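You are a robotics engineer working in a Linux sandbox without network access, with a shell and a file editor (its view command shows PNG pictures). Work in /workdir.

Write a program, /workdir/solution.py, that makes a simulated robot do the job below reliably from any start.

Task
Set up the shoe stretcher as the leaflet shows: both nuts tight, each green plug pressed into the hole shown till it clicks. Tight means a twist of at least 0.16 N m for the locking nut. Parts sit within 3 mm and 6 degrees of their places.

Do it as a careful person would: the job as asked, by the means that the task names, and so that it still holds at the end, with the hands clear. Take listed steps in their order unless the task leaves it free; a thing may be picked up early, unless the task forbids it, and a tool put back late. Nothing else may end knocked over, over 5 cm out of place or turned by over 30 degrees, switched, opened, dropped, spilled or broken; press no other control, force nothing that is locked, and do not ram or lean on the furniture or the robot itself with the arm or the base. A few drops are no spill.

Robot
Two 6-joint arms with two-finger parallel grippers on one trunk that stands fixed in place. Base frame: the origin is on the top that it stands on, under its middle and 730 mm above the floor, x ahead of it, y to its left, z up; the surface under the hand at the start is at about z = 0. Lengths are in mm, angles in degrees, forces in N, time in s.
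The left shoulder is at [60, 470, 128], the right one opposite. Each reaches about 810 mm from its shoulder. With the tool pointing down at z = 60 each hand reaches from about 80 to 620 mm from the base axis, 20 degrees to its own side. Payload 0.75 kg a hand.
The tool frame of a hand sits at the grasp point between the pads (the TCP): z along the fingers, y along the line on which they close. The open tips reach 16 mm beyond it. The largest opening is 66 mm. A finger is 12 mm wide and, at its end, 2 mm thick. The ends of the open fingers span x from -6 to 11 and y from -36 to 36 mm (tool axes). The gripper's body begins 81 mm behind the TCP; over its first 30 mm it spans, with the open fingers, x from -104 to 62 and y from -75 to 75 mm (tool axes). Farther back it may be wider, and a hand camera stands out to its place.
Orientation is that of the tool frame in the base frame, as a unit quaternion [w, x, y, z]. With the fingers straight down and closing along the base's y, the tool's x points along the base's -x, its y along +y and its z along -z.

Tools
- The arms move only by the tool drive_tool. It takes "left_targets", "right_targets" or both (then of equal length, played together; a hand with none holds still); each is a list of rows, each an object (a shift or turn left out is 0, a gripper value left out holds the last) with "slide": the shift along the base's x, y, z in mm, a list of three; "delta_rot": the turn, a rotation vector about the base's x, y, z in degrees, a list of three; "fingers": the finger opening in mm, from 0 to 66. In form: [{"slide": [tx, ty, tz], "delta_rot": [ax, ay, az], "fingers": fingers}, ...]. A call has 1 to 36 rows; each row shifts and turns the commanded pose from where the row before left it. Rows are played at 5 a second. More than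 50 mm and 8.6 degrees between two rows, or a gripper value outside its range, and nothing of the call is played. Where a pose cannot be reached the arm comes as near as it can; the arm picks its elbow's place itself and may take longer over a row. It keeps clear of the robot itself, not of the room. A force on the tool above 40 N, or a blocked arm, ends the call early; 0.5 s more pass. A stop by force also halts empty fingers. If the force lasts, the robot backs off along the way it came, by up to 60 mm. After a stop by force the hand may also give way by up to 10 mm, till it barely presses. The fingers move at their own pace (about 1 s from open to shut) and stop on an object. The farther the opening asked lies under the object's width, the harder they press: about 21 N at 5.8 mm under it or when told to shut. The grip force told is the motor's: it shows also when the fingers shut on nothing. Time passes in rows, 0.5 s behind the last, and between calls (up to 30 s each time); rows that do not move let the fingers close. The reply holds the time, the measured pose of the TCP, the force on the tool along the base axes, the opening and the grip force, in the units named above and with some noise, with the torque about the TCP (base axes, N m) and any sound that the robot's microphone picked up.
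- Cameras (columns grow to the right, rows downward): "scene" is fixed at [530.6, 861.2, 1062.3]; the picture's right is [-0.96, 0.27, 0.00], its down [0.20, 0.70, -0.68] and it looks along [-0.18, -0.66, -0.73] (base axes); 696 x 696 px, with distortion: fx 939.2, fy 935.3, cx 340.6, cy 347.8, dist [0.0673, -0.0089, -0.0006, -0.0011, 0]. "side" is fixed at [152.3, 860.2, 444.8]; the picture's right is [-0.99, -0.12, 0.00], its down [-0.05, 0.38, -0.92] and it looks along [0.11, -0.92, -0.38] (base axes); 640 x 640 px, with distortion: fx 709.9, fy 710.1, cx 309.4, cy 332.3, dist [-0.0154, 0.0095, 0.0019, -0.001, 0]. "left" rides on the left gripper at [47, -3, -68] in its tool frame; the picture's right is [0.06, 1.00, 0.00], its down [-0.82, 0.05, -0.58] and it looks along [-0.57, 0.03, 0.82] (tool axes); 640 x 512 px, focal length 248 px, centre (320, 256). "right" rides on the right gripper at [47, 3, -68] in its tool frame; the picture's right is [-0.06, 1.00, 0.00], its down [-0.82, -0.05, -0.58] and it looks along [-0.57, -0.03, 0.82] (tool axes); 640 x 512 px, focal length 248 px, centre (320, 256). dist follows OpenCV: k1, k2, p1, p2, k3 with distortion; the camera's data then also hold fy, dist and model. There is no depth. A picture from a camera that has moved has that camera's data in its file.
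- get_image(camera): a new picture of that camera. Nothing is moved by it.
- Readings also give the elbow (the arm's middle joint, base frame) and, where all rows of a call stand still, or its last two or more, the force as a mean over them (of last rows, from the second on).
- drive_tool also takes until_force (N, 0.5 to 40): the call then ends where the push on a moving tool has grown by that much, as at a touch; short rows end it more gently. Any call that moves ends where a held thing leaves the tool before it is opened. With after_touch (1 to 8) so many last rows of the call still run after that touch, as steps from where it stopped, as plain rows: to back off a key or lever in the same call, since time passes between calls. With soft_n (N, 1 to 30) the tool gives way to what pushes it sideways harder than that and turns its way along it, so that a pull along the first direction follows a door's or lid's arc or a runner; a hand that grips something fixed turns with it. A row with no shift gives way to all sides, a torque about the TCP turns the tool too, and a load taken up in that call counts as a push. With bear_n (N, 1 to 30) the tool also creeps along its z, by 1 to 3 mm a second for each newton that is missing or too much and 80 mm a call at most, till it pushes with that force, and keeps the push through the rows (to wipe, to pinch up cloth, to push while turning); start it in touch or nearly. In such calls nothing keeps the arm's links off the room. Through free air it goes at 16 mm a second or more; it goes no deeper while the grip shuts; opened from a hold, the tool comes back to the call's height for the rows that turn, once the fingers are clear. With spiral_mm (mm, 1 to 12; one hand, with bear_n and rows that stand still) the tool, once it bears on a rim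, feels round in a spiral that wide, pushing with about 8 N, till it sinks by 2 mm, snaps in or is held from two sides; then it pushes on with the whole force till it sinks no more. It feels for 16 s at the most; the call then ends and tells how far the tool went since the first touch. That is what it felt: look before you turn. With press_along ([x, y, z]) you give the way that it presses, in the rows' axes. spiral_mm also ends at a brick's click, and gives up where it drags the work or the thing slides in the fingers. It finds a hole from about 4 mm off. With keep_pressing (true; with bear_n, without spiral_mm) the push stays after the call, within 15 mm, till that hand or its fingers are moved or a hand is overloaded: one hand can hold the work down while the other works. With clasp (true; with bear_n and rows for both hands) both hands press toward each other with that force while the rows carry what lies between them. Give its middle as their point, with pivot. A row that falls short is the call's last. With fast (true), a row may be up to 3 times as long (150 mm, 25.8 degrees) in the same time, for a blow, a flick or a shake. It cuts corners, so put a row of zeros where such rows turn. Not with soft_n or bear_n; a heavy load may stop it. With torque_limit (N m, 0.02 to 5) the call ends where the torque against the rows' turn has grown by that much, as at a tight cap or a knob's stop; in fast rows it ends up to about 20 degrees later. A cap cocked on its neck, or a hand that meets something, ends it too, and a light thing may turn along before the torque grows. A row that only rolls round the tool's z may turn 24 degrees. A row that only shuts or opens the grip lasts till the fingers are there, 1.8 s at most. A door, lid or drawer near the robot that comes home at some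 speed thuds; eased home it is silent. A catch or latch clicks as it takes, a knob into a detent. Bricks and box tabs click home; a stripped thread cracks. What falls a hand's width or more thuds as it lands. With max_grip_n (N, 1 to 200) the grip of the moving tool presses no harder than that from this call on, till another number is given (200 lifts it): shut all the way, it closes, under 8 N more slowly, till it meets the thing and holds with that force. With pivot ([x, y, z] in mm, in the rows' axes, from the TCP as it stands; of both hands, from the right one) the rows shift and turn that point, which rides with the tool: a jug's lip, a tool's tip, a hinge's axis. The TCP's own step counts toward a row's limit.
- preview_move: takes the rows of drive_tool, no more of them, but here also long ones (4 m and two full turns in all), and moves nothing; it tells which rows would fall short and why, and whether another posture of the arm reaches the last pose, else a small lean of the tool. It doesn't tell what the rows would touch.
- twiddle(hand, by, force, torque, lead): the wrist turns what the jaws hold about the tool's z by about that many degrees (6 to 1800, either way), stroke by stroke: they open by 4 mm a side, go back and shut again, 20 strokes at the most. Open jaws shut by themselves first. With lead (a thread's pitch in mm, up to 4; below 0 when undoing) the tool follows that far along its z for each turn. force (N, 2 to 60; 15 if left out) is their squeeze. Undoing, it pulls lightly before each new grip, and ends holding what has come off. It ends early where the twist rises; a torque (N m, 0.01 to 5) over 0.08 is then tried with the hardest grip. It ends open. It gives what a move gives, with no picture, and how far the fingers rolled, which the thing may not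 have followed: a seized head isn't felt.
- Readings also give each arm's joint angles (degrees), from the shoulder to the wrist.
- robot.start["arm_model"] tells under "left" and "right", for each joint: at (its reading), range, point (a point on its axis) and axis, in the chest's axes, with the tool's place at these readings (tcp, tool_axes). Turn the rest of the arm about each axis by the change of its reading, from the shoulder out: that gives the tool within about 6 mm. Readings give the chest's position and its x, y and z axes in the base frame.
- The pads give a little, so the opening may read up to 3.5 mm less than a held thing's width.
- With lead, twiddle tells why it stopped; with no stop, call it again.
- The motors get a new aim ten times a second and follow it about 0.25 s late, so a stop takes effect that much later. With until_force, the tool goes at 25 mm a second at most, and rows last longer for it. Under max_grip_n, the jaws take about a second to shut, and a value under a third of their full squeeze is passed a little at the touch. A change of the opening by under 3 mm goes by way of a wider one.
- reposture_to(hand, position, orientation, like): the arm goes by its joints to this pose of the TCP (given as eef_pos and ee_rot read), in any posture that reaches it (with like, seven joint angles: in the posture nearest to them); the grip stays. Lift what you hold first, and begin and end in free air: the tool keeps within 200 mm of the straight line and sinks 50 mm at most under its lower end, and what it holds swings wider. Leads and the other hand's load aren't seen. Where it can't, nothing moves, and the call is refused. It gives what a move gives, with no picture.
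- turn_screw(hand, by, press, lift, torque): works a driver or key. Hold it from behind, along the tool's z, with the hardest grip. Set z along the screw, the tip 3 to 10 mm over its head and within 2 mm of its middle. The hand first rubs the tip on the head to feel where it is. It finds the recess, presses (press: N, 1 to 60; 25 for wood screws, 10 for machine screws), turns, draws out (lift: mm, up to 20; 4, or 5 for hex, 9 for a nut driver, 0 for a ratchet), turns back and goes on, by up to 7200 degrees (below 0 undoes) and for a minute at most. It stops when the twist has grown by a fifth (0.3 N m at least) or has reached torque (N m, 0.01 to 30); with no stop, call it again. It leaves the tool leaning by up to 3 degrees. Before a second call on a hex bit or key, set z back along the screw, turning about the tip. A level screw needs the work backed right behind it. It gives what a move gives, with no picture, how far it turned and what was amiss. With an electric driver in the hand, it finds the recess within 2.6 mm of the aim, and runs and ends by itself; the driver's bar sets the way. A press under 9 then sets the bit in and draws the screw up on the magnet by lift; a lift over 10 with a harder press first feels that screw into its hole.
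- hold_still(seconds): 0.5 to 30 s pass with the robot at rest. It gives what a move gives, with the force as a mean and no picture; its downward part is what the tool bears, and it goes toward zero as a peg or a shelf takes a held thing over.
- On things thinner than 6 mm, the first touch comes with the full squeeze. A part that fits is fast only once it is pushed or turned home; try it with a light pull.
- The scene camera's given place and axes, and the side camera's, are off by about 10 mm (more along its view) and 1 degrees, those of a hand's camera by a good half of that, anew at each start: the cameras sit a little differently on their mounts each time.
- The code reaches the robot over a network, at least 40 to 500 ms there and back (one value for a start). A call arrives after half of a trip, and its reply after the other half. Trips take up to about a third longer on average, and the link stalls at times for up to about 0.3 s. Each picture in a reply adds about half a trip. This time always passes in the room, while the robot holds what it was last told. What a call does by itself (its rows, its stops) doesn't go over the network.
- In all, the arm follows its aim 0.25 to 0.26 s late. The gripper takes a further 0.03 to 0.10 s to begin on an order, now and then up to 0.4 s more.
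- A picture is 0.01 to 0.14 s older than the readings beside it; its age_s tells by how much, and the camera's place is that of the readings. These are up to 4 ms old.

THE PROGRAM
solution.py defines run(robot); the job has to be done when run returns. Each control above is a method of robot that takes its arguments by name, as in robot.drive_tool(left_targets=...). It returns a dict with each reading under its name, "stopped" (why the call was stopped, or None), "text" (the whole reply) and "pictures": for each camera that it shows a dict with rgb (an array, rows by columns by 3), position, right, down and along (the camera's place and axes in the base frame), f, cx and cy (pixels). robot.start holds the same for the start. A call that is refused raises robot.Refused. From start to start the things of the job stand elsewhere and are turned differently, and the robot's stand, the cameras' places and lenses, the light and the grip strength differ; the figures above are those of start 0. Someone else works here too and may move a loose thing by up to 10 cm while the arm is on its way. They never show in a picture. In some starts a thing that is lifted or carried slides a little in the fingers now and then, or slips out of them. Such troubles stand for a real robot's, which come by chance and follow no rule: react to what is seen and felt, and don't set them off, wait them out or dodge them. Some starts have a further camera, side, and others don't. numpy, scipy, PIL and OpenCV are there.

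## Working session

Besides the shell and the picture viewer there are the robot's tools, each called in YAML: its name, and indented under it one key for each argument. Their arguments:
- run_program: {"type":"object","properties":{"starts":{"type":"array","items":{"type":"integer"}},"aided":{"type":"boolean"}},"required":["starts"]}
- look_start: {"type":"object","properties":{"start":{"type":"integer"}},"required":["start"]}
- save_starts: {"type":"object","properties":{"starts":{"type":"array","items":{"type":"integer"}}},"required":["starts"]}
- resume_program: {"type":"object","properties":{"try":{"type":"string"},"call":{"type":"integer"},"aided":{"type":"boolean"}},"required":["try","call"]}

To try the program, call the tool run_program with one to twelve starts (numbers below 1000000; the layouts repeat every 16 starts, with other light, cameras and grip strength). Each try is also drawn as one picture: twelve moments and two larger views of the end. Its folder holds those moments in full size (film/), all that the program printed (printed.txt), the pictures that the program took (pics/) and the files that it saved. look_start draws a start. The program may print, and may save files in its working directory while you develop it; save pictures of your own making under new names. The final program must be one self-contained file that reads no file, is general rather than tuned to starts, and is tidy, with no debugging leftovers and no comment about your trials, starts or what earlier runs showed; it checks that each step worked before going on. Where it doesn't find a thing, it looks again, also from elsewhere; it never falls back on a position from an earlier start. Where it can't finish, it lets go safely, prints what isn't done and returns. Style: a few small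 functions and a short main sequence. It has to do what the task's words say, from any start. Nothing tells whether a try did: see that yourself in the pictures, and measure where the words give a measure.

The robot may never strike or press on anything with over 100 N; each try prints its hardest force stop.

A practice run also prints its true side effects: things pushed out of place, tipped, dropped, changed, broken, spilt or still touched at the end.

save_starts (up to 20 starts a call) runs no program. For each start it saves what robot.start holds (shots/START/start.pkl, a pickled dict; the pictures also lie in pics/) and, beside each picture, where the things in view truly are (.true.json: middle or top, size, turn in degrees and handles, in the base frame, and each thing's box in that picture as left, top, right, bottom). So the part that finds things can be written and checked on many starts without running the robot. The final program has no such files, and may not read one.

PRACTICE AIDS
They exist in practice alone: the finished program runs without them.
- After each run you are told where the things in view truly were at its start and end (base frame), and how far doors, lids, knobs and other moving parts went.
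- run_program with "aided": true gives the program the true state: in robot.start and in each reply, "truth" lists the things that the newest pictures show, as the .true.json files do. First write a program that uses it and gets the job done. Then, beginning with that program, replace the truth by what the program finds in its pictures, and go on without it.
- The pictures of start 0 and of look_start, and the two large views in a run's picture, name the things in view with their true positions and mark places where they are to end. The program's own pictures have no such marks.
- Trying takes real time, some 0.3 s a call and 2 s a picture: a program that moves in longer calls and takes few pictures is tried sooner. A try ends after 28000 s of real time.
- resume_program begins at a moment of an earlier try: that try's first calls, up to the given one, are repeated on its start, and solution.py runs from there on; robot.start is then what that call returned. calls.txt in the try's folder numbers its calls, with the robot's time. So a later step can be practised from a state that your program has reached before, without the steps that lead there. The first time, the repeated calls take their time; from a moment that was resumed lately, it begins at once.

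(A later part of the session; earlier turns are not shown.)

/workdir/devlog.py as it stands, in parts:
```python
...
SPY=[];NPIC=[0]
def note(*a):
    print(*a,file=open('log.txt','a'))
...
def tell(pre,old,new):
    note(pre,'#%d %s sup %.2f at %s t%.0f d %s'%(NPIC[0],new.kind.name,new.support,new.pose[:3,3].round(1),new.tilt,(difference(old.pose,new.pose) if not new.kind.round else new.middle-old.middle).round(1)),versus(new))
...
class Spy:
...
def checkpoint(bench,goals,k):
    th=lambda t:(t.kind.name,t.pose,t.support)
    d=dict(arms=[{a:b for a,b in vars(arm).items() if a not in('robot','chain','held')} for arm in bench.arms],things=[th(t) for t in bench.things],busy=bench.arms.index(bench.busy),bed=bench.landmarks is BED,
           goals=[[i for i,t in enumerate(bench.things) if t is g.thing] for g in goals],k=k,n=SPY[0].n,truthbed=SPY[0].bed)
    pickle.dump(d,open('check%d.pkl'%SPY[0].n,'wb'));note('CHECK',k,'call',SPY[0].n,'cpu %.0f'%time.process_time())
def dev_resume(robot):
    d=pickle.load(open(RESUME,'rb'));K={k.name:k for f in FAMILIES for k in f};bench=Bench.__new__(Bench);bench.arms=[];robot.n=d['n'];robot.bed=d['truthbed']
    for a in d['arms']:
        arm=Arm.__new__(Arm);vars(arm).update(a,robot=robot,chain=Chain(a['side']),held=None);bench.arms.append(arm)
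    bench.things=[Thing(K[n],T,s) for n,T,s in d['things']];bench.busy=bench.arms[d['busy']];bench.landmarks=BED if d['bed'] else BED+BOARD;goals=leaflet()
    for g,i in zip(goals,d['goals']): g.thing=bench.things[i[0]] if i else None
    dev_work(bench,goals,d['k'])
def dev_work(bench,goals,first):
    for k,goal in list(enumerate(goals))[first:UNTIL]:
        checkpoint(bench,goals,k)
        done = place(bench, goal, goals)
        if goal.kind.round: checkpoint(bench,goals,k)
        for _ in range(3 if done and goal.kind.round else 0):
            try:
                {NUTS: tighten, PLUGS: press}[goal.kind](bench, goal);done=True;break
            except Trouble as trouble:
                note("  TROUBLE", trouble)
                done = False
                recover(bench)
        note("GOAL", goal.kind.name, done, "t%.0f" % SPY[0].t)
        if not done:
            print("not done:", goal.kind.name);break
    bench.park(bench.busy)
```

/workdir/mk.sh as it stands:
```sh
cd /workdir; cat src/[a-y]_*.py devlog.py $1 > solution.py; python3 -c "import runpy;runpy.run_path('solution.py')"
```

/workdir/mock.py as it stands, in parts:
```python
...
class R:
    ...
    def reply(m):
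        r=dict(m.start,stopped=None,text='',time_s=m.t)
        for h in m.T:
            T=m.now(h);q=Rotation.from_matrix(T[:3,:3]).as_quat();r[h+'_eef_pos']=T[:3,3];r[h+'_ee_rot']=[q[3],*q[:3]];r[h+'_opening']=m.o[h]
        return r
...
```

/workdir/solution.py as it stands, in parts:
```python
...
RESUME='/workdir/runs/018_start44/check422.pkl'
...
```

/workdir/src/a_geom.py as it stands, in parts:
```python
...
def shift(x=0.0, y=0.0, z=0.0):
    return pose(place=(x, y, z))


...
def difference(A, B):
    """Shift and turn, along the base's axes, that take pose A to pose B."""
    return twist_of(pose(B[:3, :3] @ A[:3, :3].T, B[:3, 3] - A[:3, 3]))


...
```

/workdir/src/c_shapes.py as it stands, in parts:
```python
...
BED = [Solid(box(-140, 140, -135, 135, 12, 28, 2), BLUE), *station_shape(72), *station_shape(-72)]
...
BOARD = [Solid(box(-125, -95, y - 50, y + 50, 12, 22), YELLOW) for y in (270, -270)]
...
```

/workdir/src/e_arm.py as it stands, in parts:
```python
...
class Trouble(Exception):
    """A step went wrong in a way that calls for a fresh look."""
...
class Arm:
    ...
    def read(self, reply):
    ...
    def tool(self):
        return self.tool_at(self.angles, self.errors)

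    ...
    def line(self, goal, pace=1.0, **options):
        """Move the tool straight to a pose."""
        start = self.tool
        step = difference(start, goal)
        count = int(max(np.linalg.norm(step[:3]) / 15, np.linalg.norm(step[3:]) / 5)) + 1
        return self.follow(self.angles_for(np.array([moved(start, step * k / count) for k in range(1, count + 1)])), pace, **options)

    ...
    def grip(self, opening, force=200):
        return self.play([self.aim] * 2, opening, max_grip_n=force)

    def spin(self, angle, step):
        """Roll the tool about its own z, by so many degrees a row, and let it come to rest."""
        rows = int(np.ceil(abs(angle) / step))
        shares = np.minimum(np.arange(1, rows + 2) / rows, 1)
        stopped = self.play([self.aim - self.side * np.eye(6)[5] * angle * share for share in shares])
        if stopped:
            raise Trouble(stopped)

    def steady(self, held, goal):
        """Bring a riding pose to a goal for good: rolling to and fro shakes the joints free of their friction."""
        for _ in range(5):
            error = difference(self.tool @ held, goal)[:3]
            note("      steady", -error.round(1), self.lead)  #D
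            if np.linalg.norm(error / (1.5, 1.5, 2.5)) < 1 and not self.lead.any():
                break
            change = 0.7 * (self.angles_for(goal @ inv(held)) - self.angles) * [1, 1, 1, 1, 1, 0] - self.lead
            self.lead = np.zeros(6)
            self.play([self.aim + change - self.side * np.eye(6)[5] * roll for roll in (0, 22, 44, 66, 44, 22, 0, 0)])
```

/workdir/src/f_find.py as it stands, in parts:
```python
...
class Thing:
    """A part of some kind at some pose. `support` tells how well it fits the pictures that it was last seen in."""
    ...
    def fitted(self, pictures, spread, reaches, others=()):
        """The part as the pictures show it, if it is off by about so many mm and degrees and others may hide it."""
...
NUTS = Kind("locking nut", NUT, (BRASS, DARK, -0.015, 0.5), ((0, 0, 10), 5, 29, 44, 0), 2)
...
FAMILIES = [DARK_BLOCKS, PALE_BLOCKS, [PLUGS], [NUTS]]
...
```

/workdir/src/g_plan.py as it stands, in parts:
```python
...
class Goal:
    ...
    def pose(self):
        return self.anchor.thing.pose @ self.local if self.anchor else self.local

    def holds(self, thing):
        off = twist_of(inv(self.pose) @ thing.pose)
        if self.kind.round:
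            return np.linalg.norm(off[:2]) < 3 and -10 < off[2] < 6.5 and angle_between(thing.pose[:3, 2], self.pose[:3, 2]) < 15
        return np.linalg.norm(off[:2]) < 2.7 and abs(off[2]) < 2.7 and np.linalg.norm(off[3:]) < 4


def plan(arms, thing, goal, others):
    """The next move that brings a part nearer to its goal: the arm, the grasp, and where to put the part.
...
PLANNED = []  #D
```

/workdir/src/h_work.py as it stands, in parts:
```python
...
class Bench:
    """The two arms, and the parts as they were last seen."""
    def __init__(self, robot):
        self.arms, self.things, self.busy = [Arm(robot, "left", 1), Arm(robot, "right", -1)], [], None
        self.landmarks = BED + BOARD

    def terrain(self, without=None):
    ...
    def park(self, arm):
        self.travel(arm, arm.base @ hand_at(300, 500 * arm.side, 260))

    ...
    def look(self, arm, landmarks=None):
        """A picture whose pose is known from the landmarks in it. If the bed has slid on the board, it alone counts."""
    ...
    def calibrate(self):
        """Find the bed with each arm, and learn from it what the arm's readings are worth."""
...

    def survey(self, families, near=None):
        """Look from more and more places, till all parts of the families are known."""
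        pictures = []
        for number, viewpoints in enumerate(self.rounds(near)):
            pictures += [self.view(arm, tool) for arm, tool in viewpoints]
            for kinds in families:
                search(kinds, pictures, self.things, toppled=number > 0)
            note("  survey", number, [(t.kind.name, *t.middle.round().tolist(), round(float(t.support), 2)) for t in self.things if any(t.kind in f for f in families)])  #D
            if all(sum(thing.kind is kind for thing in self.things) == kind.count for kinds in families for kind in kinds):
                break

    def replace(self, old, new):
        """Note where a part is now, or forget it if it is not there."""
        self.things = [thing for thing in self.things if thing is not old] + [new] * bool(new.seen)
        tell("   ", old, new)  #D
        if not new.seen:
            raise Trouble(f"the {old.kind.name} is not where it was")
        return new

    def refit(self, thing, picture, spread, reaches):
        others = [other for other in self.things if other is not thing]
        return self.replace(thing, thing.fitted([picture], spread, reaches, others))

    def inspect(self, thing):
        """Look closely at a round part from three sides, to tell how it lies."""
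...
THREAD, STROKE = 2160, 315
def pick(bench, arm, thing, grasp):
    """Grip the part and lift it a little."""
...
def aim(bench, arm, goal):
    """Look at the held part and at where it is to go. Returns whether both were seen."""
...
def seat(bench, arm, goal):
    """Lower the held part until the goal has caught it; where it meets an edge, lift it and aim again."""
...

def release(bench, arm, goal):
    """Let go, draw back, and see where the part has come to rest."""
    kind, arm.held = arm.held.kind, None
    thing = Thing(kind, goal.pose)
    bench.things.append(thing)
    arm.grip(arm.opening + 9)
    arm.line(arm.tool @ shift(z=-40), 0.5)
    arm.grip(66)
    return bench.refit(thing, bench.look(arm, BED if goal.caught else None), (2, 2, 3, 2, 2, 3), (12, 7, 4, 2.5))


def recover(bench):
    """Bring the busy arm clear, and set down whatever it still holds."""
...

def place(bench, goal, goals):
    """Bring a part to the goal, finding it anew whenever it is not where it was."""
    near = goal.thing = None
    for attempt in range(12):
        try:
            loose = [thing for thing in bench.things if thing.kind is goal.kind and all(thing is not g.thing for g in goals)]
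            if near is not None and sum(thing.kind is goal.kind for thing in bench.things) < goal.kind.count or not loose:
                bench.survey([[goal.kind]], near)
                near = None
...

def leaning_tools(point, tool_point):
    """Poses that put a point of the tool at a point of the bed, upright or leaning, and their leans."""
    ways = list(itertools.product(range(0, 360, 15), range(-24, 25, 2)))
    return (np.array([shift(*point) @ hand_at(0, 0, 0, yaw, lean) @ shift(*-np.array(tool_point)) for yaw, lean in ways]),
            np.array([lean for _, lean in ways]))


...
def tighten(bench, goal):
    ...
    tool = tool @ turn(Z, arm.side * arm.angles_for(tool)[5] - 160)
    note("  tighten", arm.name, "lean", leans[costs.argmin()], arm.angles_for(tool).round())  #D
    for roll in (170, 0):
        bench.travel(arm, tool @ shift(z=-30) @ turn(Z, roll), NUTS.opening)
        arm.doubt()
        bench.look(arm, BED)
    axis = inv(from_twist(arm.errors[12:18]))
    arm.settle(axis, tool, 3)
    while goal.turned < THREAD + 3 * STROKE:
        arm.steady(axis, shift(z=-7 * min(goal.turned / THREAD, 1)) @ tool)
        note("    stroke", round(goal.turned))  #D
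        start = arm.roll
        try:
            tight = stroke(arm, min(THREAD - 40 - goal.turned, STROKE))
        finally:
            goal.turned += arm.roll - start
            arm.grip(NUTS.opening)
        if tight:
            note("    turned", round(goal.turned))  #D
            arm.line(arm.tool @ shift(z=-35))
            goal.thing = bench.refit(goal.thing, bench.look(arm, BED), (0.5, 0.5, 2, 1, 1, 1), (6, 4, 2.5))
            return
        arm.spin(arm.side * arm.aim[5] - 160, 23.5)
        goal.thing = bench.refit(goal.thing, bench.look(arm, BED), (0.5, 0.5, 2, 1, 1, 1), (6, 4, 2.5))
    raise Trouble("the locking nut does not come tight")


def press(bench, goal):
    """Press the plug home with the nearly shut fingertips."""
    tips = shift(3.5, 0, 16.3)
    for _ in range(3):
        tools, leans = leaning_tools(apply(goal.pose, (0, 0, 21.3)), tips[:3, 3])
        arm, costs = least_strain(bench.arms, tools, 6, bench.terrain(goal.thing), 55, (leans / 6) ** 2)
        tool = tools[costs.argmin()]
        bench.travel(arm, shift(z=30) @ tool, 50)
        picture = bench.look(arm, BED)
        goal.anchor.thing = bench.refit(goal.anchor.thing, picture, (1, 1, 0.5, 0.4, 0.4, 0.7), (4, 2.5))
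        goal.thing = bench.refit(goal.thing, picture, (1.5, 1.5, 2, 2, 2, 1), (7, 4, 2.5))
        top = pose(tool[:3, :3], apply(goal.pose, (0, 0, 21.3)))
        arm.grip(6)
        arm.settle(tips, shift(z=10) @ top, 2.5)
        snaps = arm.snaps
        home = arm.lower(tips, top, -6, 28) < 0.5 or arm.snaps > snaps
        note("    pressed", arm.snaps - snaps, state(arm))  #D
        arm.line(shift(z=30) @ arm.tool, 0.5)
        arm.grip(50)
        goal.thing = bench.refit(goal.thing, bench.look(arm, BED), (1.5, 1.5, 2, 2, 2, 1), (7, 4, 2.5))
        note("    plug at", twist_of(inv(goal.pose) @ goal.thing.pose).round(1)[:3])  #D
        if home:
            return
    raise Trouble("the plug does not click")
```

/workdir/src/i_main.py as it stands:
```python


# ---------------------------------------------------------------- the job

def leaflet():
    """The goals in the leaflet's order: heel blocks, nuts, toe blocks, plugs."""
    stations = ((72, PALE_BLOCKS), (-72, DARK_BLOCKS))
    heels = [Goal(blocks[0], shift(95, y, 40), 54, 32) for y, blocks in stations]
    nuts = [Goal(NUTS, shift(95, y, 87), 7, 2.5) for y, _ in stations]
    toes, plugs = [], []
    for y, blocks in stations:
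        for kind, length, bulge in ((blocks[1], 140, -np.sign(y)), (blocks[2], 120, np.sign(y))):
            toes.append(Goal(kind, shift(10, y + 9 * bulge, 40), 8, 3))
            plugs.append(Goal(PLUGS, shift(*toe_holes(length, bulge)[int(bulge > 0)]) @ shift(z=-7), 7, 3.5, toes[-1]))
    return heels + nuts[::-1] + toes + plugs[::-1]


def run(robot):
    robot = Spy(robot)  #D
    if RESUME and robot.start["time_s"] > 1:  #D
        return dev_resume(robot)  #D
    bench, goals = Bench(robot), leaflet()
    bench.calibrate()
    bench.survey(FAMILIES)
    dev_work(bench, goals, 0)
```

View /workdir/tmp/m.png

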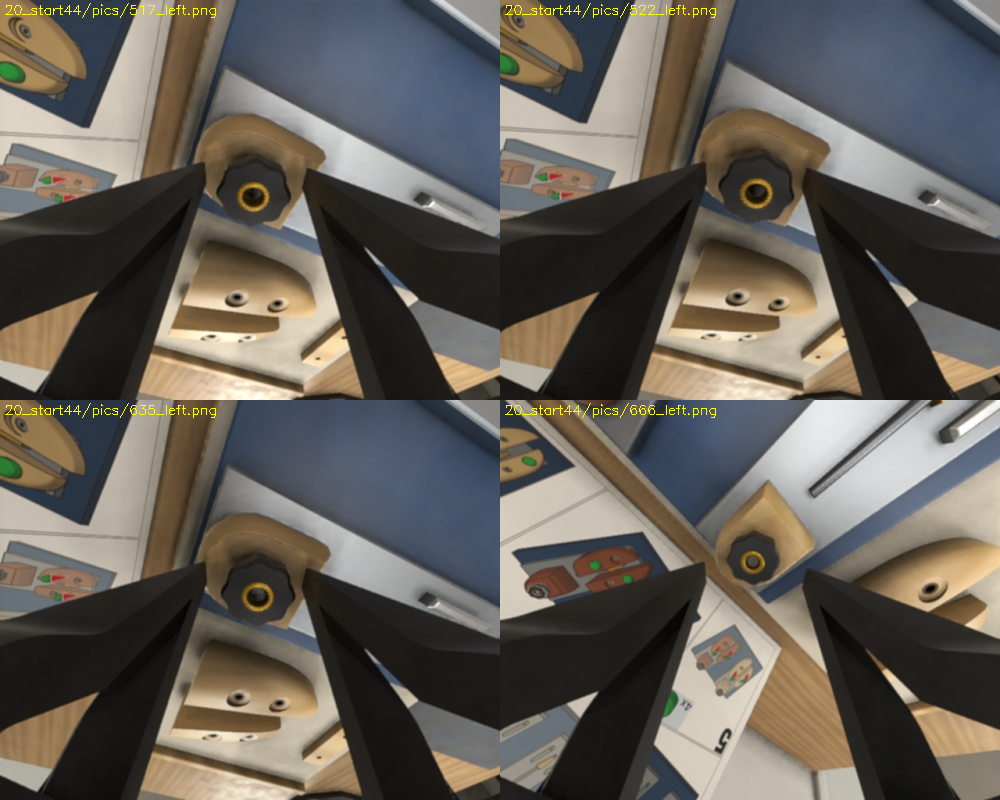

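```bash
cd /workdir; python3 - <<'E'
p='src/h_work.py';s=open(p).read()
a=s.index('def place(bench, goal, goals):');b=s.index('def leaning_tools')
s=s[:a]+s[b:]
s=s.replace('''            arm.line(arm.tool @ shift(z=-35))
            goal.thing = bench.refit(goal.thing, bench.look(arm, BED), (0.5, 0.5, 2, 1, 1, 1), (6, 4, 2.5))
            return
        arm.spin(arm.side * arm.aim[5] - 160, 23.5)
        goal.thing = bench.refit(goal.thing, bench.look(arm, BED), (0.5, 0.5, 2, 1, 1, 1), (6, 4, 2.5))
''','''            arm.line(arm.tool @ shift(z=-35))
            nut = Thing(NUTS, shift(z=-5) @ goal.pose).fitted([bench.look(arm, BED)], (0.5, 0.5, 3, 1, 1, 1), (8, 4, 2.5))
            tell("   ", goal.thing, nut)  #D
            if nut.pose[2, 3] < goal.pose[2, 3] - 3.5:
                return
            break
        arm.spin(arm.side * arm.aim[5] - 160, 23.5)
        bench.look(arm, BED)
''')
s=s.replace("while goal.turned < THREAD + 3 * STROKE:","for _ in range(12):")
open(p,'w').write(s)

p='src/e_arm.py';s=open(p).read()
s=s.replace('''        for _ in range(5):
            error = difference(self.tool @ held, goal)[:3]''','''        for _ in range(3):
            error = difference(self.tool @ held, goal)[:3]''')
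s=s.replace("error / (1.5, 1.5, 2.5)","error / (2.2, 2.2, 3.2)")
s=s.replace("change = 0.7 *","change = 0.6 *")
s=s.replace("for roll in (0, 22, 44, 66, 44, 22, 0, 0)])","for roll in 23 * np.r_[0:6, 6:-1:-1, 0]])")
open(p,'w').write(s)

p='src/i_main.py';s=open(p).read()
a=s.index('def run(robot)')
s=s[:a]+'''def bring(bench, thing, goal):
    """Carry the part one move nearer to its goal. Returns it as it is seen afterwards."""
    move = plan(bench.arms, thing, goal, [other for other in bench.things if other is not thing])
    if not move:
        raise Trouble(f"the {goal.kind.name} cannot be gripped")
    arm, grasp, target = move
    note("  move t%.0f" % arm.reply["time_s"], goal.kind.name, arm.name, np.round(PLANNED, 1), thing.middle.round(), "->", target.pose[:3, 3].round(), "tilt %.0f" % thing.tilt)  #D
    pick(bench, arm, thing, grasp)
    seat(bench, arm, target)
    return release(bench, arm, target)


def achieve(bench, goal, goals):
    """Bring a part to the goal and make it fast there, finding it anew whenever it is not where it was."""
    for _ in range(14):
        goal.thing = None
        try:
            loose = [thing for thing in bench.things if thing.kind is goal.kind and all(thing is not g.thing for g in goals)]
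            if bench.lost is not None or not loose:
                bench.survey([[goal.kind]])
                continue
            thing = max(loose, key=lambda thing: (goal.holds(thing), thing.middle[1] * goal.pose[1, 3]))
            if goal.kind.round and not goal.holds(thing):
                thing = bench.inspect(thing)
            if not goal.holds(thing):
                thing = bring(bench, thing, goal)
            if goal.holds(thing):
                goal.thing = thing
                if goal.kind.round:
                    checkpoint(bench, goals, goals.index(goal))  #D
                    (tighten if goal.kind is NUTS else press)(bench, goal)
                return True
        except Trouble as trouble:
            note("  TROUBLE", trouble)  #D
            with contextlib.suppress(Trouble):
                recover(bench)
    return False


def run(robot):
    robot = Spy(robot)  #D
    if RESUME and robot.start["time_s"] > 1:  #D
        return dev_resume(robot)  #D
    bench, goals = Bench(robot), leaflet()
    bench.calibrate()
    bench.survey(FAMILIES)
    dev_work(bench, goals, 0)
'''
open(p,'w').write(s)

p='src/h_work.py';s=open(p).read()
s=s.replace('''        self.landmarks = BED + BOARD
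''','''        self.landmarks, self.lost = BED + BOARD, None
''')
s=s.replace('''    def survey(self, families, near=None):
        """Look from more and more places, till all parts of the families are known."""
        pictures = []
''','''    def survey(self, families):
        """Look from more and more places, till all parts of the families are known."""
        pictures, near, self.lost = [], self.lost, None
''')
s=s.replace('''        if not new.seen:
            raise''','''        if not new.seen:
            self.lost = old.middle
            raise''')
s=s.replace('''        release(bench, arm, goal)
    elif arm.tool[2, 3] < 150:
        arm.line(arm.tool @ shift(z=-40), 0.5, fingers=max(arm.opening, 20))
''','''        release(bench, arm, goal)
        return
    if held:
        bench.lost = arm.tool[:3, 3]
    if arm.tool[2, 3] < 150:
        arm.line(arm.tool @ shift(z=-40), 0.5, fingers=max(arm.opening, 20))
''')
open(p,'w').write(s)

p='devlog.py';s=open(p).read()
a=s.index('def dev_work')
s=s[:a]+'''def dev_work(bench,goals,first):
    for k,goal in list(enumerate(goals))[first:UNTIL]:
        checkpoint(bench,goals,k)
        done = achieve(bench, goal, goals)
        note("GOAL", goal.kind.name, done, "t%.0f" % SPY[0].t)
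        if not done:
            print("not done:", goal.kind.name);break
    bench.park(bench.busy)
'''
s=s.replace("bench.landmarks=BED if","bench.lost=None;bench.landmarks=BED if")
open(p,'w').write(s)
E
cat > exp.py <<'E'
CAP=2600
E
sh mk.sh exp.py; python3 -c "import solution"
```

```text
(no output)
```

run_program:
  starts: [48,49,50,51,52,53,54,55]
  aided: true

```text
start 48: the program ran to its end; ended at 2024 s after 1210 calls; force stops 0; side effects: none; picture: runs/021_start48/film.png
truly, at the start (base frame, mm): long pale toe block middle [380.0, 133.0, 38.0], turned -90.0 degrees; short pale toe block middle [390.0, 212.0, 38.0], turned -90.0 degrees; pale heel block middle [412.0, 300.0, 32.0], turned -90.0 degrees; long dark toe block middle [139.0, -234.0, 33.0], turned -82.0 degrees; short dark toe block middle [390.0, -322.0, 38.0], turned -90.0 degrees; dark heel block middle [412.0, -410.0, 32.0], turned -90.0 degrees; bunion plug middle [482.0, 210.0, 23.0], turned 95.0 degrees; bunion plug middle [165.0, 186.0, 11.0], turned 116.0 degrees; locking nut middle [180.0, 142.0, 8.0], turned -101.0 degrees; bunion plug middle [491.0, -334.0, 23.0], turned 74.0 degrees; bunion plug middle [415.0, -243.0, 23.0], turned 70.0 degrees; locking nut middle [516.0, -414.0, 14.0], turned 66.0 degrees; shoe stretcher bed middle [350.0, -55.0, 53.0], turned -90.0 degrees; cream work board middle [350.0, -55.0, 12.0], turned -90.0 degrees; shoe stretcher leaflet middle [628.0, -26.0, 133.0], turned -92.0 degrees
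truly, at the end (base frame, mm): long pale toe block middle [290.0, -11.0, 66.0], turned -90.0 degrees; short pale toe block middle [300.0, 45.0, 66.0], turned -91.0 degrees; pale heel block middle [447.0, 17.0, 60.0], turned -88.0 degrees; long dark toe block middle [289.0, -100.0, 66.0], turned -89.0 degrees; short dark toe block middle [300.0, -155.0, 66.0], turned -90.0 degrees; dark heel block middle [447.0, -127.0, 60.0], turned -90.0 degrees; bunion plug middle [274.0, 43.0, 74.0], turned 94.0 degrees; bunion plug middle [317.0, -8.0, 84.0], turned 159.0 degrees; locking nut middle [445.0, 17.0, 88.0], turned -19.0 degrees; bunion plug middle [317.0, -152.0, 82.0], turned 73.0 degrees; bunion plug middle [274.0, -102.0, 77.0], turned -176.0 degrees; locking nut middle [445.0, -127.0, 88.0], turned 22.0 degrees

start 49: the program ran to its end; ended at 1318 s after 692 calls; force stops 0; side effects: none; picture: runs/021_start49/film.png
truly, at the start (base frame, mm): long pale toe block middle [380.0, 133.0, 38.0], turned -90.0 degrees; short pale toe block middle [390.0, 212.0, 38.0], turned -90.0 degrees; pale heel block middle [412.0, 300.0, 32.0], turned -90.0 degrees; long dark toe block middle [380.0, -243.0, 38.0], turned -90.0 degrees; short dark toe block middle [406.0, -321.0, 38.0], turned 88.0 degrees; dark heel block middle [412.0, -410.0, 32.0], turned -90.0 degrees; bunion plug middle [496.0, 262.0, 23.0], turned -49.0 degrees; bunion plug middle [524.0, 148.0, 12.0], turned -30.0 degrees; locking nut middle [259.0, 131.0, 20.0], turned 84.0 degrees; bunion plug middle [272.0, -235.0, 23.0], turned -123.0 degrees; bunion plug middle [131.0, -284.0, 10.0], turned -90.0 degrees; locking nut middle [279.0, -445.0, 20.0], turned -78.0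 degrees; shoe stretcher bed middle [350.0, -55.0, 53.0], turned -90.0 degrees; cream work board middle [350.0, -55.0, 12.0], turned -90.0 degrees; shoe stretcher leaflet middle [630.0, -55.0, 133.0], turned -90.0 degrees
truly, at the end (base frame, mm): long pale toe block middle [290.0, -10.0, 66.0], turned -90.0 degrees; short pale toe block middle [300.0, 45.0, 66.0], turned -90.0 degrees; pale heel block middle [447.0, 18.0, 60.0], turned -89.0 degrees; long dark toe block middle [290.0, -98.0, 66.0], turned -90.0 degrees; short dark toe block middle [300.0, -155.0, 66.0], turned -90.0 degrees; dark heel block middle [447.0, -126.0, 60.0], turned -90.0 degrees; bunion plug middle [496.0, 262.0, 23.0], turned -49.0 degrees; bunion plug middle [524.0, 148.0, 12.0], turned -30.0 degrees; locking nut middle [445.0, 18.0, 88.0], turned -80.0 degrees; bunion plug middle [272.0, -235.0, 23.0], turned -123.0 degrees; bunion plug middle [131.0, -284.0, 10.0], turned -90.0 degrees; locking nut middle [445.0, -126.0, 88.0], turned -142.0 degrees
not done: plug

start 50: the program ran to its end; ended at 1154 s after 820 calls; force stops 0; side effects: none; picture: runs/021_start50/film.png
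truly, at the start (base frame, mm): long pale toe block middle [380.0, 183.0, 38.0], turned -90.0 degrees; short pale toe block middle [390.0, 262.0, 38.0], turned -90.0 degrees; pale heel block middle [412.0, 350.0, 32.0], turned -90.0 degrees; long dark toe block middle [380.0, -193.0, 38.0], turned -90.0 degrees; short dark toe block middle [390.0, -272.0, 38.0], turned -90.0 degrees; dark heel block middle [412.0, -360.0, 32.0], turned -90.0 degrees; bunion plug middle [148.0, 259.0, 11.0], turned 152.0 degrees; bunion plug middle [154.0, 77.0, 11.0], turned 34.0 degrees; locking nut middle [208.0, 224.0, 20.0], turned 4.0 degrees; bunion plug middle [238.0, -347.0, 23.0], turned 122.0 degrees; bunion plug middle [293.0, -350.0, 23.0], turned 70.0 degrees; locking nut middle [142.0, -192.0, 8.0], turned -130.0 degrees; shoe stretcher bed middle [350.0, -5.0, 53.0], turned -90.0 degrees; cream work board middle [350.0, -5.0, 12.0], turned -90.0 degrees; shoe stretcher leaflet middle [620.0, 90.0, 133.0], turned -90.0 degrees
truly, at the end (base frame, mm): long pale toe block middle [290.0, 39.0, 66.0], turned -90.0 degrees; short pale toe block middle [300.0, 95.0, 66.0], turned -90.0 degrees; pale heel block middle [447.0, 67.0, 60.0], turned -90.0 degrees; long dark toe block middle [290.0, -49.0, 66.0], turned -90.0 degrees; short dark toe block middle [300.0, -105.0, 66.0], turned -90.0 degrees; dark heel block middle [447.0, -77.0, 60.0], turned -90.0 degrees; bunion plug middle [276.0, 92.0, 74.0], turned -119.0 degrees; bunion plug middle [317.0, 42.0, 84.0], turned 124.0 degrees; locking nut middle [445.0, 67.0, 88.0], turned 94.0 degrees; bunion plug middle [275.0, -52.0, 77.0], turned 32.0 degrees; bunion plug middle [318.0, -102.0, 84.0], turned 57.0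 degrees; locking nut middle [445.0, -77.0, 88.0], turned -141.0 degrees

start 51: the program ran to its end; ended at 1327 s after 912 calls; force stops 0; side effects: none; picture: runs/021_start51/film.png
truly, at the start (base frame, mm): long pale toe block middle [381.0, 134.0, 38.0], turned -90.0 degrees; short pale toe block middle [153.0, 129.0, 33.0], turned -88.0 degrees; pale heel block middle [412.0, 301.0, 32.0], turned -90.0 degrees; long dark toe block middle [424.0, -247.0, 38.0], turned -114.0 degrees; short dark toe block middle [160.0, -310.0, 26.0], turned 176.0 degrees; dark heel block middle [414.0, -406.0, 32.0], turned -90.0 degrees; bunion plug middle [257.0, 155.0, 23.0], turned -118.0 degrees; bunion plug middle [503.0, 290.0, 23.0], turned 88.0 degrees; locking nut middle [310.0, 301.0, 20.0], turned -90.0 degrees; bunion plug middle [460.0, -542.0, 10.0], turned 11.0 degrees; bunion plug middle [376.0, -316.0, 23.0], turned -167.0 degrees; locking nut middle [297.0, -382.0, 20.0], turned -147.0 degrees; shoe stretcher bed middle [351.0, -54.0, 53.0], turned -90.0 degrees; cream work board middle [351.0, -54.0, 12.0], turned -90.0 degrees; shoe stretcher leaflet middle [619.0, -44.0, 133.0], turned -90.0 degrees
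truly, at the end (base frame, mm): long pale toe block middle [291.0, -9.0, 66.0], turned -90.0 degrees; short pale toe block middle [301.0, 46.0, 66.0], turned -91.0 degrees; pale heel block middle [448.0, 19.0, 60.0], turned -90.0 degrees; long dark toe block middle [291.0, -98.0, 66.0], turned -90.0 degrees; short dark toe block middle [301.0, -153.0, 66.0], turned -90.0 degrees; dark heel block middle [448.0, -125.0, 60.0], turned -90.0 degrees; bunion plug middle [318.0, -6.0, 84.0], turned -73.0 degrees; bunion plug middle [276.0, 44.0, 73.0], turned 88.0 degrees; locking nut middle [446.0, 19.0, 88.0], turned 92.0 degrees; bunion plug middle [276.0, -100.0, 76.0], turned -155.0 degrees; bunion plug middle [318.0, -150.0, 83.0], turned -180.0 degrees; locking nut middle [446.0, -125.0, 88.0], turned -140.0 degrees

start 52: the program ran to its end; ended at 1299 s after 898 calls; force stops 0; side effects: none; picture: runs/021_start52/film.png
truly, at the start (base frame, mm): long pale toe block middle [380.0, 83.0, 38.0], turned -90.0 degrees; short pale toe block middle [390.0, 162.0, 38.0], turned -90.0 degrees; pale heel block middle [412.0, 250.0, 32.0], turned -90.0 degrees; long dark toe block middle [445.0, -282.0, 38.0], turned -86.0 degrees; short dark toe block middle [141.0, -245.0, 26.0], turned -154.0 degrees; dark heel block middle [412.0, -460.0, 32.0], turned -90.0 degrees; bunion plug middle [204.0, 145.0, 23.0], turned -4.0 degrees; bunion plug middle [144.0, 15.0, 11.0], turned -150.0 degrees; locking nut middle [248.0, 88.0, 20.0], turned 142.0 degrees; bunion plug middle [329.0, -383.0, 23.0], turned -169.0 degrees; bunion plug middle [280.0, -318.0, 23.0], turned 3.0 degrees; locking nut middle [271.0, -452.0, 20.0], turned 28.0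 degrees; shoe stretcher bed middle [350.0, -105.0, 53.0], turned -90.0 degrees; cream work board middle [350.0, -105.0, 12.0], turned -90.0 degrees; shoe stretcher leaflet middle [636.0, -76.0, 133.0], turned -90.0 degrees
truly, at the end (base frame, mm): long pale toe block middle [289.0, -61.0, 66.0], turned -90.0 degrees; short pale toe block middle [300.0, -6.0, 66.0], turned -90.0 degrees; pale heel block middle [447.0, -33.0, 60.0], turned -91.0 degrees; long dark toe block middle [290.0, -150.0, 66.0], turned -89.0 degrees; short dark toe block middle [300.0, -205.0, 66.0], turned -90.0 degrees; dark heel block middle [447.0, -177.0, 60.0], turned -91.0 degrees; bunion plug middle [276.0, -8.0, 74.0], turned -5.0 degrees; bunion plug middle [316.0, -58.0, 84.0], turned 90.0 degrees; locking nut middle [445.0, -33.0, 88.0], turned 95.0 degrees; bunion plug middle [316.0, -202.0, 84.0], turned -173.0 degrees; bunion plug middle [275.0, -152.0, 77.0], turned -44.0 degrees; locking nut middle [445.0, -177.0, 88.0], turned 38.0 degrees

start 53: the program ran to its end; ended at 1397 s after 850 calls; force stops 0; side effects: none; picture: runs/021_start53/film.png
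truly, at the start (base frame, mm): long pale toe block middle [380.0, 133.0, 38.0], turned -90.0 degrees; short pale toe block middle [390.0, 212.0, 38.0], turned -90.0 degrees; pale heel block middle [412.0, 300.0, 32.0], turned -90.0 degrees; long dark toe block middle [380.0, -243.0, 38.0], turned -90.0 degrees; short dark toe block middle [390.0, -322.0, 38.0], turned -90.0 degrees; dark heel block middle [412.0, -410.0, 32.0], turned -90.0 degrees; bunion plug middle [156.0, 190.0, 11.0], turned -156.0 degrees; bunion plug middle [474.0, 348.0, 27.0], turned 129.0 degrees; locking nut middle [226.0, 136.0, 20.0], turned -28.0 degrees; bunion plug middle [429.0, -527.0, 11.0], turned -52.0 degrees; bunion plug middle [152.0, -214.0, 11.0], turned 166.0 degrees; locking nut middle [184.0, -335.0, 12.0], turned -142.0 degrees; shoe stretcher bed middle [350.0, -55.0, 53.0], turned -90.0 degrees; cream work board middle [350.0, -55.0, 12.0], turned -90.0 degrees; shoe stretcher leaflet middle [634.0, -46.0, 133.0], turned -92.0 degrees
truly, at the end (base frame, mm): long pale toe block middle [289.0, -10.0, 66.0], turned -90.0 degrees; short pale toe block middle [300.0, 45.0, 66.0], turned -90.0 degrees; pale heel block middle [446.0, 18.0, 60.0], turned -88.0 degrees; long dark toe block middle [289.0, -98.0, 66.0], turned -90.0 degrees; short dark toe block middle [300.0, -154.0, 66.0], turned -90.0 degrees; dark heel block middle [446.0, -126.0, 60.0], turned -91.0 degrees; bunion plug middle [156.0, 190.0, 11.0], turned -156.0 degrees; bunion plug middle [474.0, 316.0, 23.0], turned -126.0 degrees; locking nut middle [444.0, 18.0, 88.0], turned 40.0 degrees; bunion plug middle [429.0, -527.0, 11.0], turned -52.0 degrees; bunion plug middle [152.0, -214.0, 11.0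], turned 166.0 degrees; locking nut middle [445.0, -126.0, 88.0], turned -23.0 degrees
not done: plug

start 54: the program ran to its end; ended at 162 s after 51 calls; force stops 0; side effects: none; picture: runs/021_start54/film.png
truly, at the start (base frame, mm): long pale toe block middle [380.0, 183.0, 38.0], turned -90.0 degrees; short pale toe block middle [390.0, 262.0, 38.0], turned -90.0 degrees; pale heel block middle [412.0, 350.0, 32.0], turned -90.0 degrees; long dark toe block middle [380.0, -193.0, 38.0], turned -90.0 degrees; short dark toe block middle [455.0, -277.0, 38.0], turned 97.0 degrees; dark heel block middle [412.0, -360.0, 32.0], turned -90.0 degrees; bunion plug middle [178.0, 32.0, 11.0], turned 83.0 degrees; bunion plug middle [164.0, 239.0, 11.0], turned 101.0 degrees; locking nut middle [163.0, 191.0, 8.0], turned 140.0 degrees; bunion plug middle [446.0, -442.0, 11.0], turned -114.0 degrees; bunion plug middle [240.0, -246.0, 26.0], turned 170.0 degrees; locking nut middle [488.0, -382.0, 20.0], turned -71.0 degrees; shoe stretcher bed middle [350.0, -5.0, 53.0], turned -90.0 degrees; cream work board middle [350.0, -5.0, 12.0], turned -90.0 degrees; shoe stretcher leaflet middle [633.0, -2.0, 133.0], turned -91.0 degrees
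truly, at the end (base frame, mm): long pale toe block middle [380.0, 183.0, 38.0], turned -90.0 degrees; short pale toe block middle [390.0, 262.0, 38.0], turned -90.0 degrees; pale heel block middle [336.0, 367.0, 32.0], turned -90.0 degrees; long dark toe block middle [380.0, -193.0, 38.0], turned -90.0 degrees; short dark toe block middle [455.0, -277.0, 38.0], turned 97.0 degrees; dark heel block middle [412.0, -360.0, 32.0], turned -90.0 degrees; bunion plug middle [178.0, 32.0, 11.0], turned 83.0 degrees; bunion plug middle [164.0, 239.0, 11.0], turned 101.0 degrees; locking nut middle [163.0, 191.0, 8.0], turned 140.0 degrees; bunion plug middle [446.0, -442.0, 11.0], turned -114.0 degrees; bunion plug middle [240.0, -246.0, 26.0], turned 170.0 degrees; locking nut middle [488.0, -382.0, 20.0], turned -71.0 degrees
not done: pale heel block

start 55: the program ran to its end; ended at 1363 s after 983 calls; force stops 0; side effects: none; picture: runs/021_start55/film.png
truly, at the start (base frame, mm): long pale toe block middle [380.0, 133.0, 38.0], turned -90.0 degrees; short pale toe block middle [490.0, 209.0, 38.0], turned -112.0 degrees; pale heel block middle [412.0, 300.0, 32.0], turned -90.0 degrees; long dark toe block middle [380.0, -243.0, 38.0], turned -90.0 degrees; short dark toe block middle [390.0, -322.0, 38.0], turned -90.0 degrees; dark heel block middle [412.0, -410.0, 32.0], turned -90.0 degrees; bunion plug middle [152.0, 143.0, 11.0], turned -172.0 degrees; bunion plug middle [157.0, 91.0, 11.0], turned 8.0 degrees; locking nut middle [183.0, 187.0, 10.0], turned 100.0 degrees; bunion plug middle [159.0, -146.0, 11.0], turned 52.0 degrees; bunion plug middle [152.0, -230.0, 11.0], turned -59.0 degrees; locking nut middle [149.0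, -345.0, 8.0], turned 155.0 degrees; shoe stretcher bed middle [350.0, -55.0, 53.0], turned -90.0 degrees; cream work board middle [350.0, -55.0, 12.0], turned -90.0 degrees; shoe stretcher leaflet middle [630.0, -55.0, 133.0], turned -90.0 degrees
truly, at the end (base frame, mm): long pale toe block middle [290.0, -11.0, 66.0], turned -90.0 degrees; short pale toe block middle [299.0, 45.0, 66.0], turned -91.0 degrees; pale heel block middle [446.0, 17.0, 60.0], turned -89.0 degrees; long dark toe block middle [290.0, -99.0, 66.0], turned -89.0 degrees; short dark toe block middle [300.0, -154.0, 66.0], turned -90.0 degrees; dark heel block middle [447.0, -127.0, 60.0], turned -90.0 degrees; bunion plug middle [274.0, 42.0, 73.0], turned -128.0 degrees; bunion plug middle [318.0, -8.0, 85.0], turned -36.0 degrees; locking nut middle [445.0, 17.0, 88.0], turned 97.0 degrees; bunion plug middle [275.0, -102.0, 77.0], turned -37.0 degrees; bunion plug middle [317.0, -152.0, 82.0], turned -89.0 degrees; locking nut middle [445.0, -127.0, 88.0], turned -18.0 degrees
```

View /workdir/runs/021_start50/film.png

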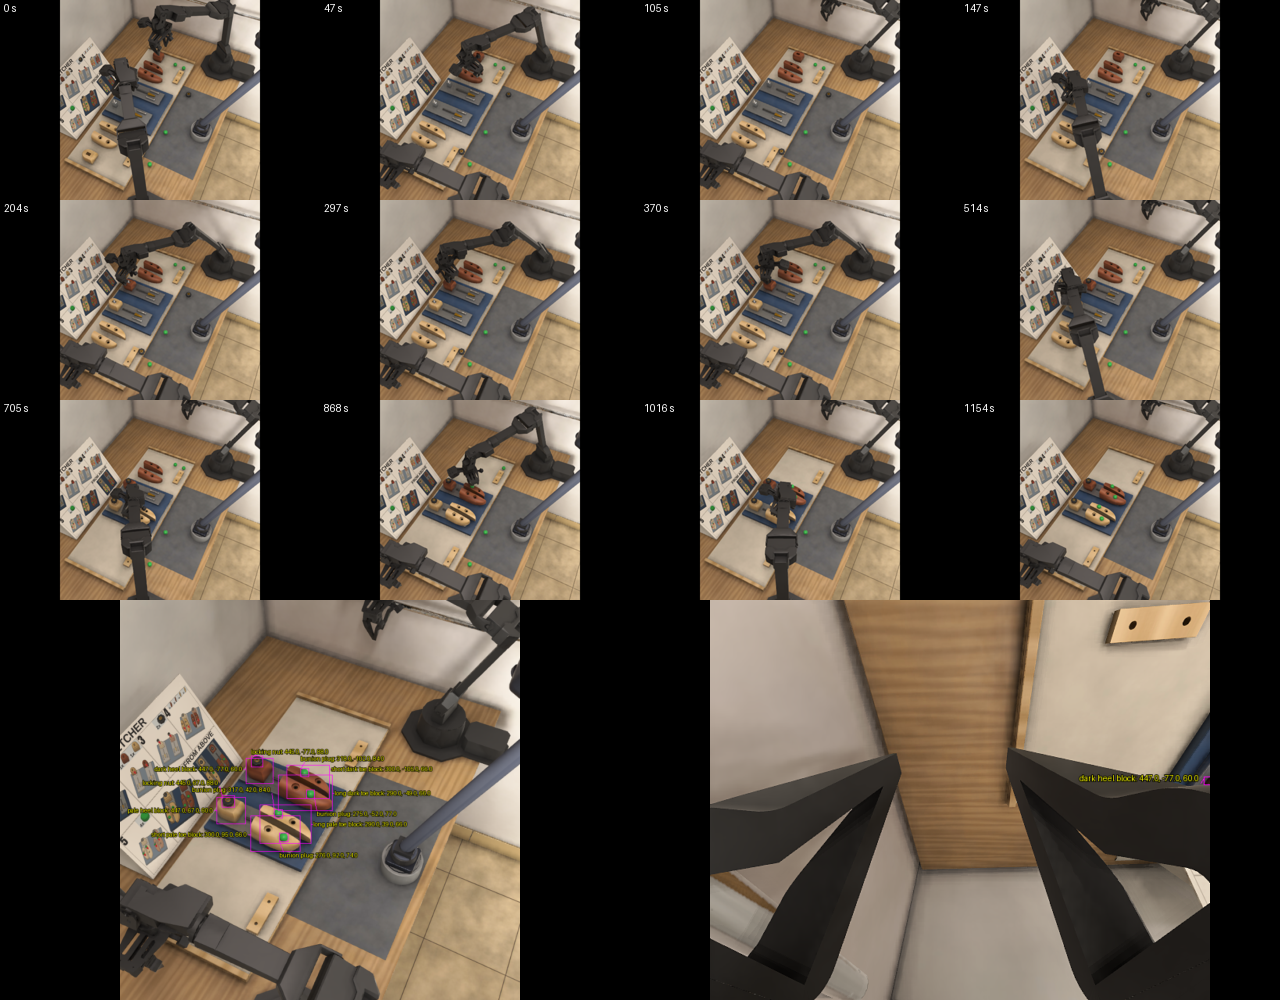

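```bash
cd /workdir; awk 'NR%20==2' /tmp/mon.txt | tail -14 | awk '{print $3}' | tr '\n' ' '; grep Mem /tmp/mon.txt | awk '{print $3}' | sort -n | tail -1; cat > sm.sh <<'E'
#!/bin/sh
# short summary of a run's log
grep -v "final\|lower \|look#\|spun\|stroke \|steady\|CHECK\| sup \|^    at \|shut \|down \|plug at" $1/log.txt | cut -c1-${2:-150}
E
sh sm.sh runs/021_start54 400; grep " sup " runs/021_start54/log.txt | cut -c1-170
```

```text
368 415 410 395 934 1007 1038 1046 1052 1048 879 446 426 356 1217
  survey 0 [('dark heel block', 62.0, -355.0, 32.0, 0.84), ('long dark toe block', 30.0, -188.0, 38.0, 1.05), ('short dark toe block', 105.0, -272.0, 37.0, 0.96), ('short pale toe block', 40.0, 268.0, 38.0, 0.87), ('long pale toe block', 30.0, 188.0, 38.0, 1.03), ('pale heel block', 62.0, 355.0, 32.0, 0.93), ('plug', -186.0, 244.0, 15.0, 1.04), ('plug', -173.0, 37.0, 17.0, 1.04), ('plug', -110.0, 
  move t80 pale heel block left [ 0.5  0.1  0.4 -5. ] [ 62. 355.  32.] -> [95. 72. 40.] tilt 1
  TROUBLE the pale heel block is not where it was
  survey 0 [('pale heel block', -14.0, 372.0, 31.0, 0.94)]
  TROUBLE the pale heel block cannot be gripped
  TROUBLE the pale heel block cannot be gripped
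  TROUBLE the pale heel block cannot be gripped
  TROUBLE the pale heel block cannot be gripped
  TROUBLE the pale heel block cannot be gripped
  TROUBLE the pale heel block cannot be gripped
  TROUBLE the pale heel block cannot be gripped
  TROUBLE the pale heel block cannot be gripped
  TROUBLE the pale heel block cannot be gripped
  TROUBLE the pale heel block cannot be gripped
  TROUBLE the pale heel block cannot be gripped
  TROUBLE the pale heel block cannot be gripped
GOAL pale heel block False t140
      look#4 right sup 0.78 n 390 [ 1.1 -1.6 -5.5 -0.5 -0.3  0.2] moving 0.40
      look#6 right sup 0.82 n 352 [-2.  -0.4  2.2  0.3 -1.   0.1] moving 0.42
    #15 pale heel block sup 0.00 at [ 63.5 358.1  11.4] t1 d [ 2.8  2.8 -0.2 -0.   0.5  0.1] | true [-78.9  13.8   0.6] t0 y-90
```

```bash
cd /workdir; for s in 49 53; do echo "=== $s"; sh sm.sh runs/021_start$s 210 | awk '/GOAL short dark/{f=1} f' | uniq | head -40; done
```

```text
=== 49
GOAL short dark toe block True t1051
   [585 drive_tool t1067] right hand out of reach, approached as far as the arm can: row 1 (row 1: the arm would meet the robot's body; short by 3.0 mm and 0.0 degrees)
  TROUBLE out of reach
   [593 drive_tool t1086] right hand out of reach, approached as far as the arm can: row 2 (row 2: the arm would meet the robot's body; short by 9.0 mm and 0.0 degrees)
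  TROUBLE out of reach
   [601 drive_tool t1105] right hand out of reach, approached as far as the arm can: row 2 (row 2: the arm would meet the robot's body; short by 10.0 mm and 0.0 degrees)
  TROUBLE out of reach
   [609 drive_tool t1124] right hand out of reach, approached as far as the arm can: row 2 (row 2: the arm would meet the robot's body; short by 9.0 mm and 0.0 degrees)
  TROUBLE out of reach
   [617 drive_tool t1143] right hand out of reach, approached as far as the arm can: row 2 (row 2: the arm would meet the robot's body; short by 10.0 mm and 0.0 degrees)
  TROUBLE out of reach
   [625 drive_tool t1162] right hand out of reach, approached as far as the arm can: row 2 (row 2: the arm would meet the robot's body; short by 11.0 mm and 0.0 degrees)
  TROUBLE out of reach
   [633 drive_tool t1180] right hand out of reach, approached as far as the arm can: row 1 (row 1: the arm would meet the robot's body; short by 3.0 mm and 0.0 degrees)
  TROUBLE out of reach
   [641 drive_tool t1199] right hand out of reach, approached as far as the arm can: row 2 (row 2: the arm would meet the robot's body; short by 10.0 mm and 0.0 degrees)
  TROUBLE out of reach
   [649 drive_tool t1218] right hand out of reach, approached as far as the arm can: row 2 (row 2: the arm would meet the robot's body; short by 9.0 mm and 0.0 degrees)
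  TROUBLE out of reach
   [657 drive_tool t1237] right hand out of reach, approached as far as the arm can: row 2 (row 2: the arm would meet the robot's body; short by 10.0 mm and 0.0 degrees)
  TROUBLE out of reach
   [665 drive_tool t1255] right hand out of reach, approached as far as the arm can: row 1 (row 1: the arm would meet the robot's body; short by 3.0 mm and 0.0 degrees)
  TROUBLE out of reach
   [673 drive_tool t1274] right hand out of reach, approached as far as the arm can: row 2 (row 2: the arm would meet the robot's body; short by 10.0 mm and 0.0 degrees)
  TROUBLE out of reach
   [681 drive_tool t1293] right hand out of reach, approached as far as the arm can: row 2 (row 2: the arm would meet the robot's body; short by 8.0 mm and 0.0 degrees)
  TROUBLE out of reach
   [689 drive_tool t1312] right hand out of reach, approached as far as the arm can: row 2 (row 2: the arm would meet the robot's body; short by 8.0 mm and 0.0 degrees)
  TROUBLE out of reach
GOAL plug False t1315
=== 53
GOAL short dark toe block True t1069
  move t1095 plug right [  27.1    2.4    4.3 -142.5] [  79. -475.    7.] -> [  -0. -370.   22.] tilt 180
      relocate 0.00 49
  TROUBLE the plug is not where it was
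  survey 0 [('plug', -198.0, -159.0, 15.0, 1.04), ('plug', -194.0, 245.0, 15.0, 1.04), ('plug', 124.0, 404.0, 30.0, 1.03), ('plug', 78.0, -476.0, 17.0, 1.0)]
  move t1147 plug right [ 26.8   3.5   2.9 135. ] [  78. -475.    7.] -> [  -0. -370.   22.] tilt 180
   [737 drive_tool t1163] the right forearm leant on something, up to 13 N
   [738 drive_tool t1164] the right forearm leant on something, up to 25 N | stopped in row 3 (right hand): the arm was blocked; the commanded pose is now the measured one
  TROUBLE stopped in row 3 (right hand): the arm was blocked; the commanded pose is now the measured one
   [740 drive_tool t1167] the right forearm leant on something, up to 29 N | stopped in row 5 (right hand): the arm was blocked; the commanded pose is now the measured one
   [742 drive_tool t1169] the right forearm leant on something, up to 10 N
   [743 drive_tool t1171] the right forearm leant on something, up to 12 N | stopped in row 7 (right hand): the arm was blocked; the commanded pose is now the measured one
  TROUBLE stopped in row 7 (right hand): the arm was blocked; the commanded pose is now the measured one
   [745 drive_tool t1174] the right forearm leant on something, up to 46 N | hardest press of base, trunk or arm so far: 46 N | stopped in row 4 (right hand): the arm was blocked (forearm on something outside);
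   [746 reposture_to t1175] hardest press of base, trunk or arm so far: 46 N
   [747 drive_tool t1176] the right forearm leant on something, up to 15 N | hardest press of base, trunk or arm so far: 46 N
   [748 drive_tool t1177] the right forearm leant on something, up to 23 N | hardest press of base, trunk or arm so far: 46 N | stopped in row 4 (right hand): the arm was blocked; the commanded pose is now the 
   [749 reposture_to t1178] hardest press of base, trunk or arm so far: 46 N
  TROUBLE stopped in row 4 (right hand): the arm was blocked; the commanded pose is now the measured one
   [750 drive_tool t1180] the right forearm leant on something, up to 47 N | hardest press of base, trunk or arm so far: 46 N | stopped in row 4 (right hand): the arm was blocked (forearm on something outside);
   [751 reposture_to t1181] the right forearm leant on something, up to 5 N | hardest press of base, trunk or arm so far: 46 N
   [752 drive_tool t1182] the right forearm leant on something, up to 10 N | hardest press of base, trunk or arm so far: 46 N
   [753 drive_tool t1185] the right forearm leant on something, up to 19 N | hardest press of base, trunk or arm so far: 46 N
   [754 drive_tool t1186] hardest press of base, trunk or arm so far: 46 N
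   [756 drive_tool t1188] hardest press of base, trunk or arm so far: 46 N
   [757 drive_tool t1193] hardest press of base, trunk or arm so far: 46 N
   [758 drive_tool t1194] hardest press of base, trunk or arm so far: 46 N
   [760 drive_tool t1196] hardest press of base, trunk or arm so far: 46 N
   [761 drive_tool t1202] hardest press of base, trunk or arm so far: 46 N
   [762 drive_tool t1203] hardest press of base, trunk or arm so far: 46 N
  move t1203 plug right [  27.1    2.4    4.3 -142.5] [  78. -475.    7.] -> [  -0. -370.   22.] tilt 180
   [764 drive_tool t1211] hardest press of base, trunk or arm so far: 46 N
   [765 drive_tool t1217] hardest press of base, trunk or arm so far: 46 N
   [766 drive_tool t1218] hardest press of base, trunk or arm so far: 46 N
      relocate 0.00 49
   [768 drive_tool t1221] hardest press of base, trunk or arm so far: 46 N
   [769 drive_tool t1222] hardest press of base, trunk or arm so far: 46 N
  TROUBLE the plug is not where it was
   [771 drive_tool t1224] hardest press of base, trunk or arm so far: 46 N
   [772 drive_tool t1226] hardest press of base, trunk or arm so far: 46 N
```

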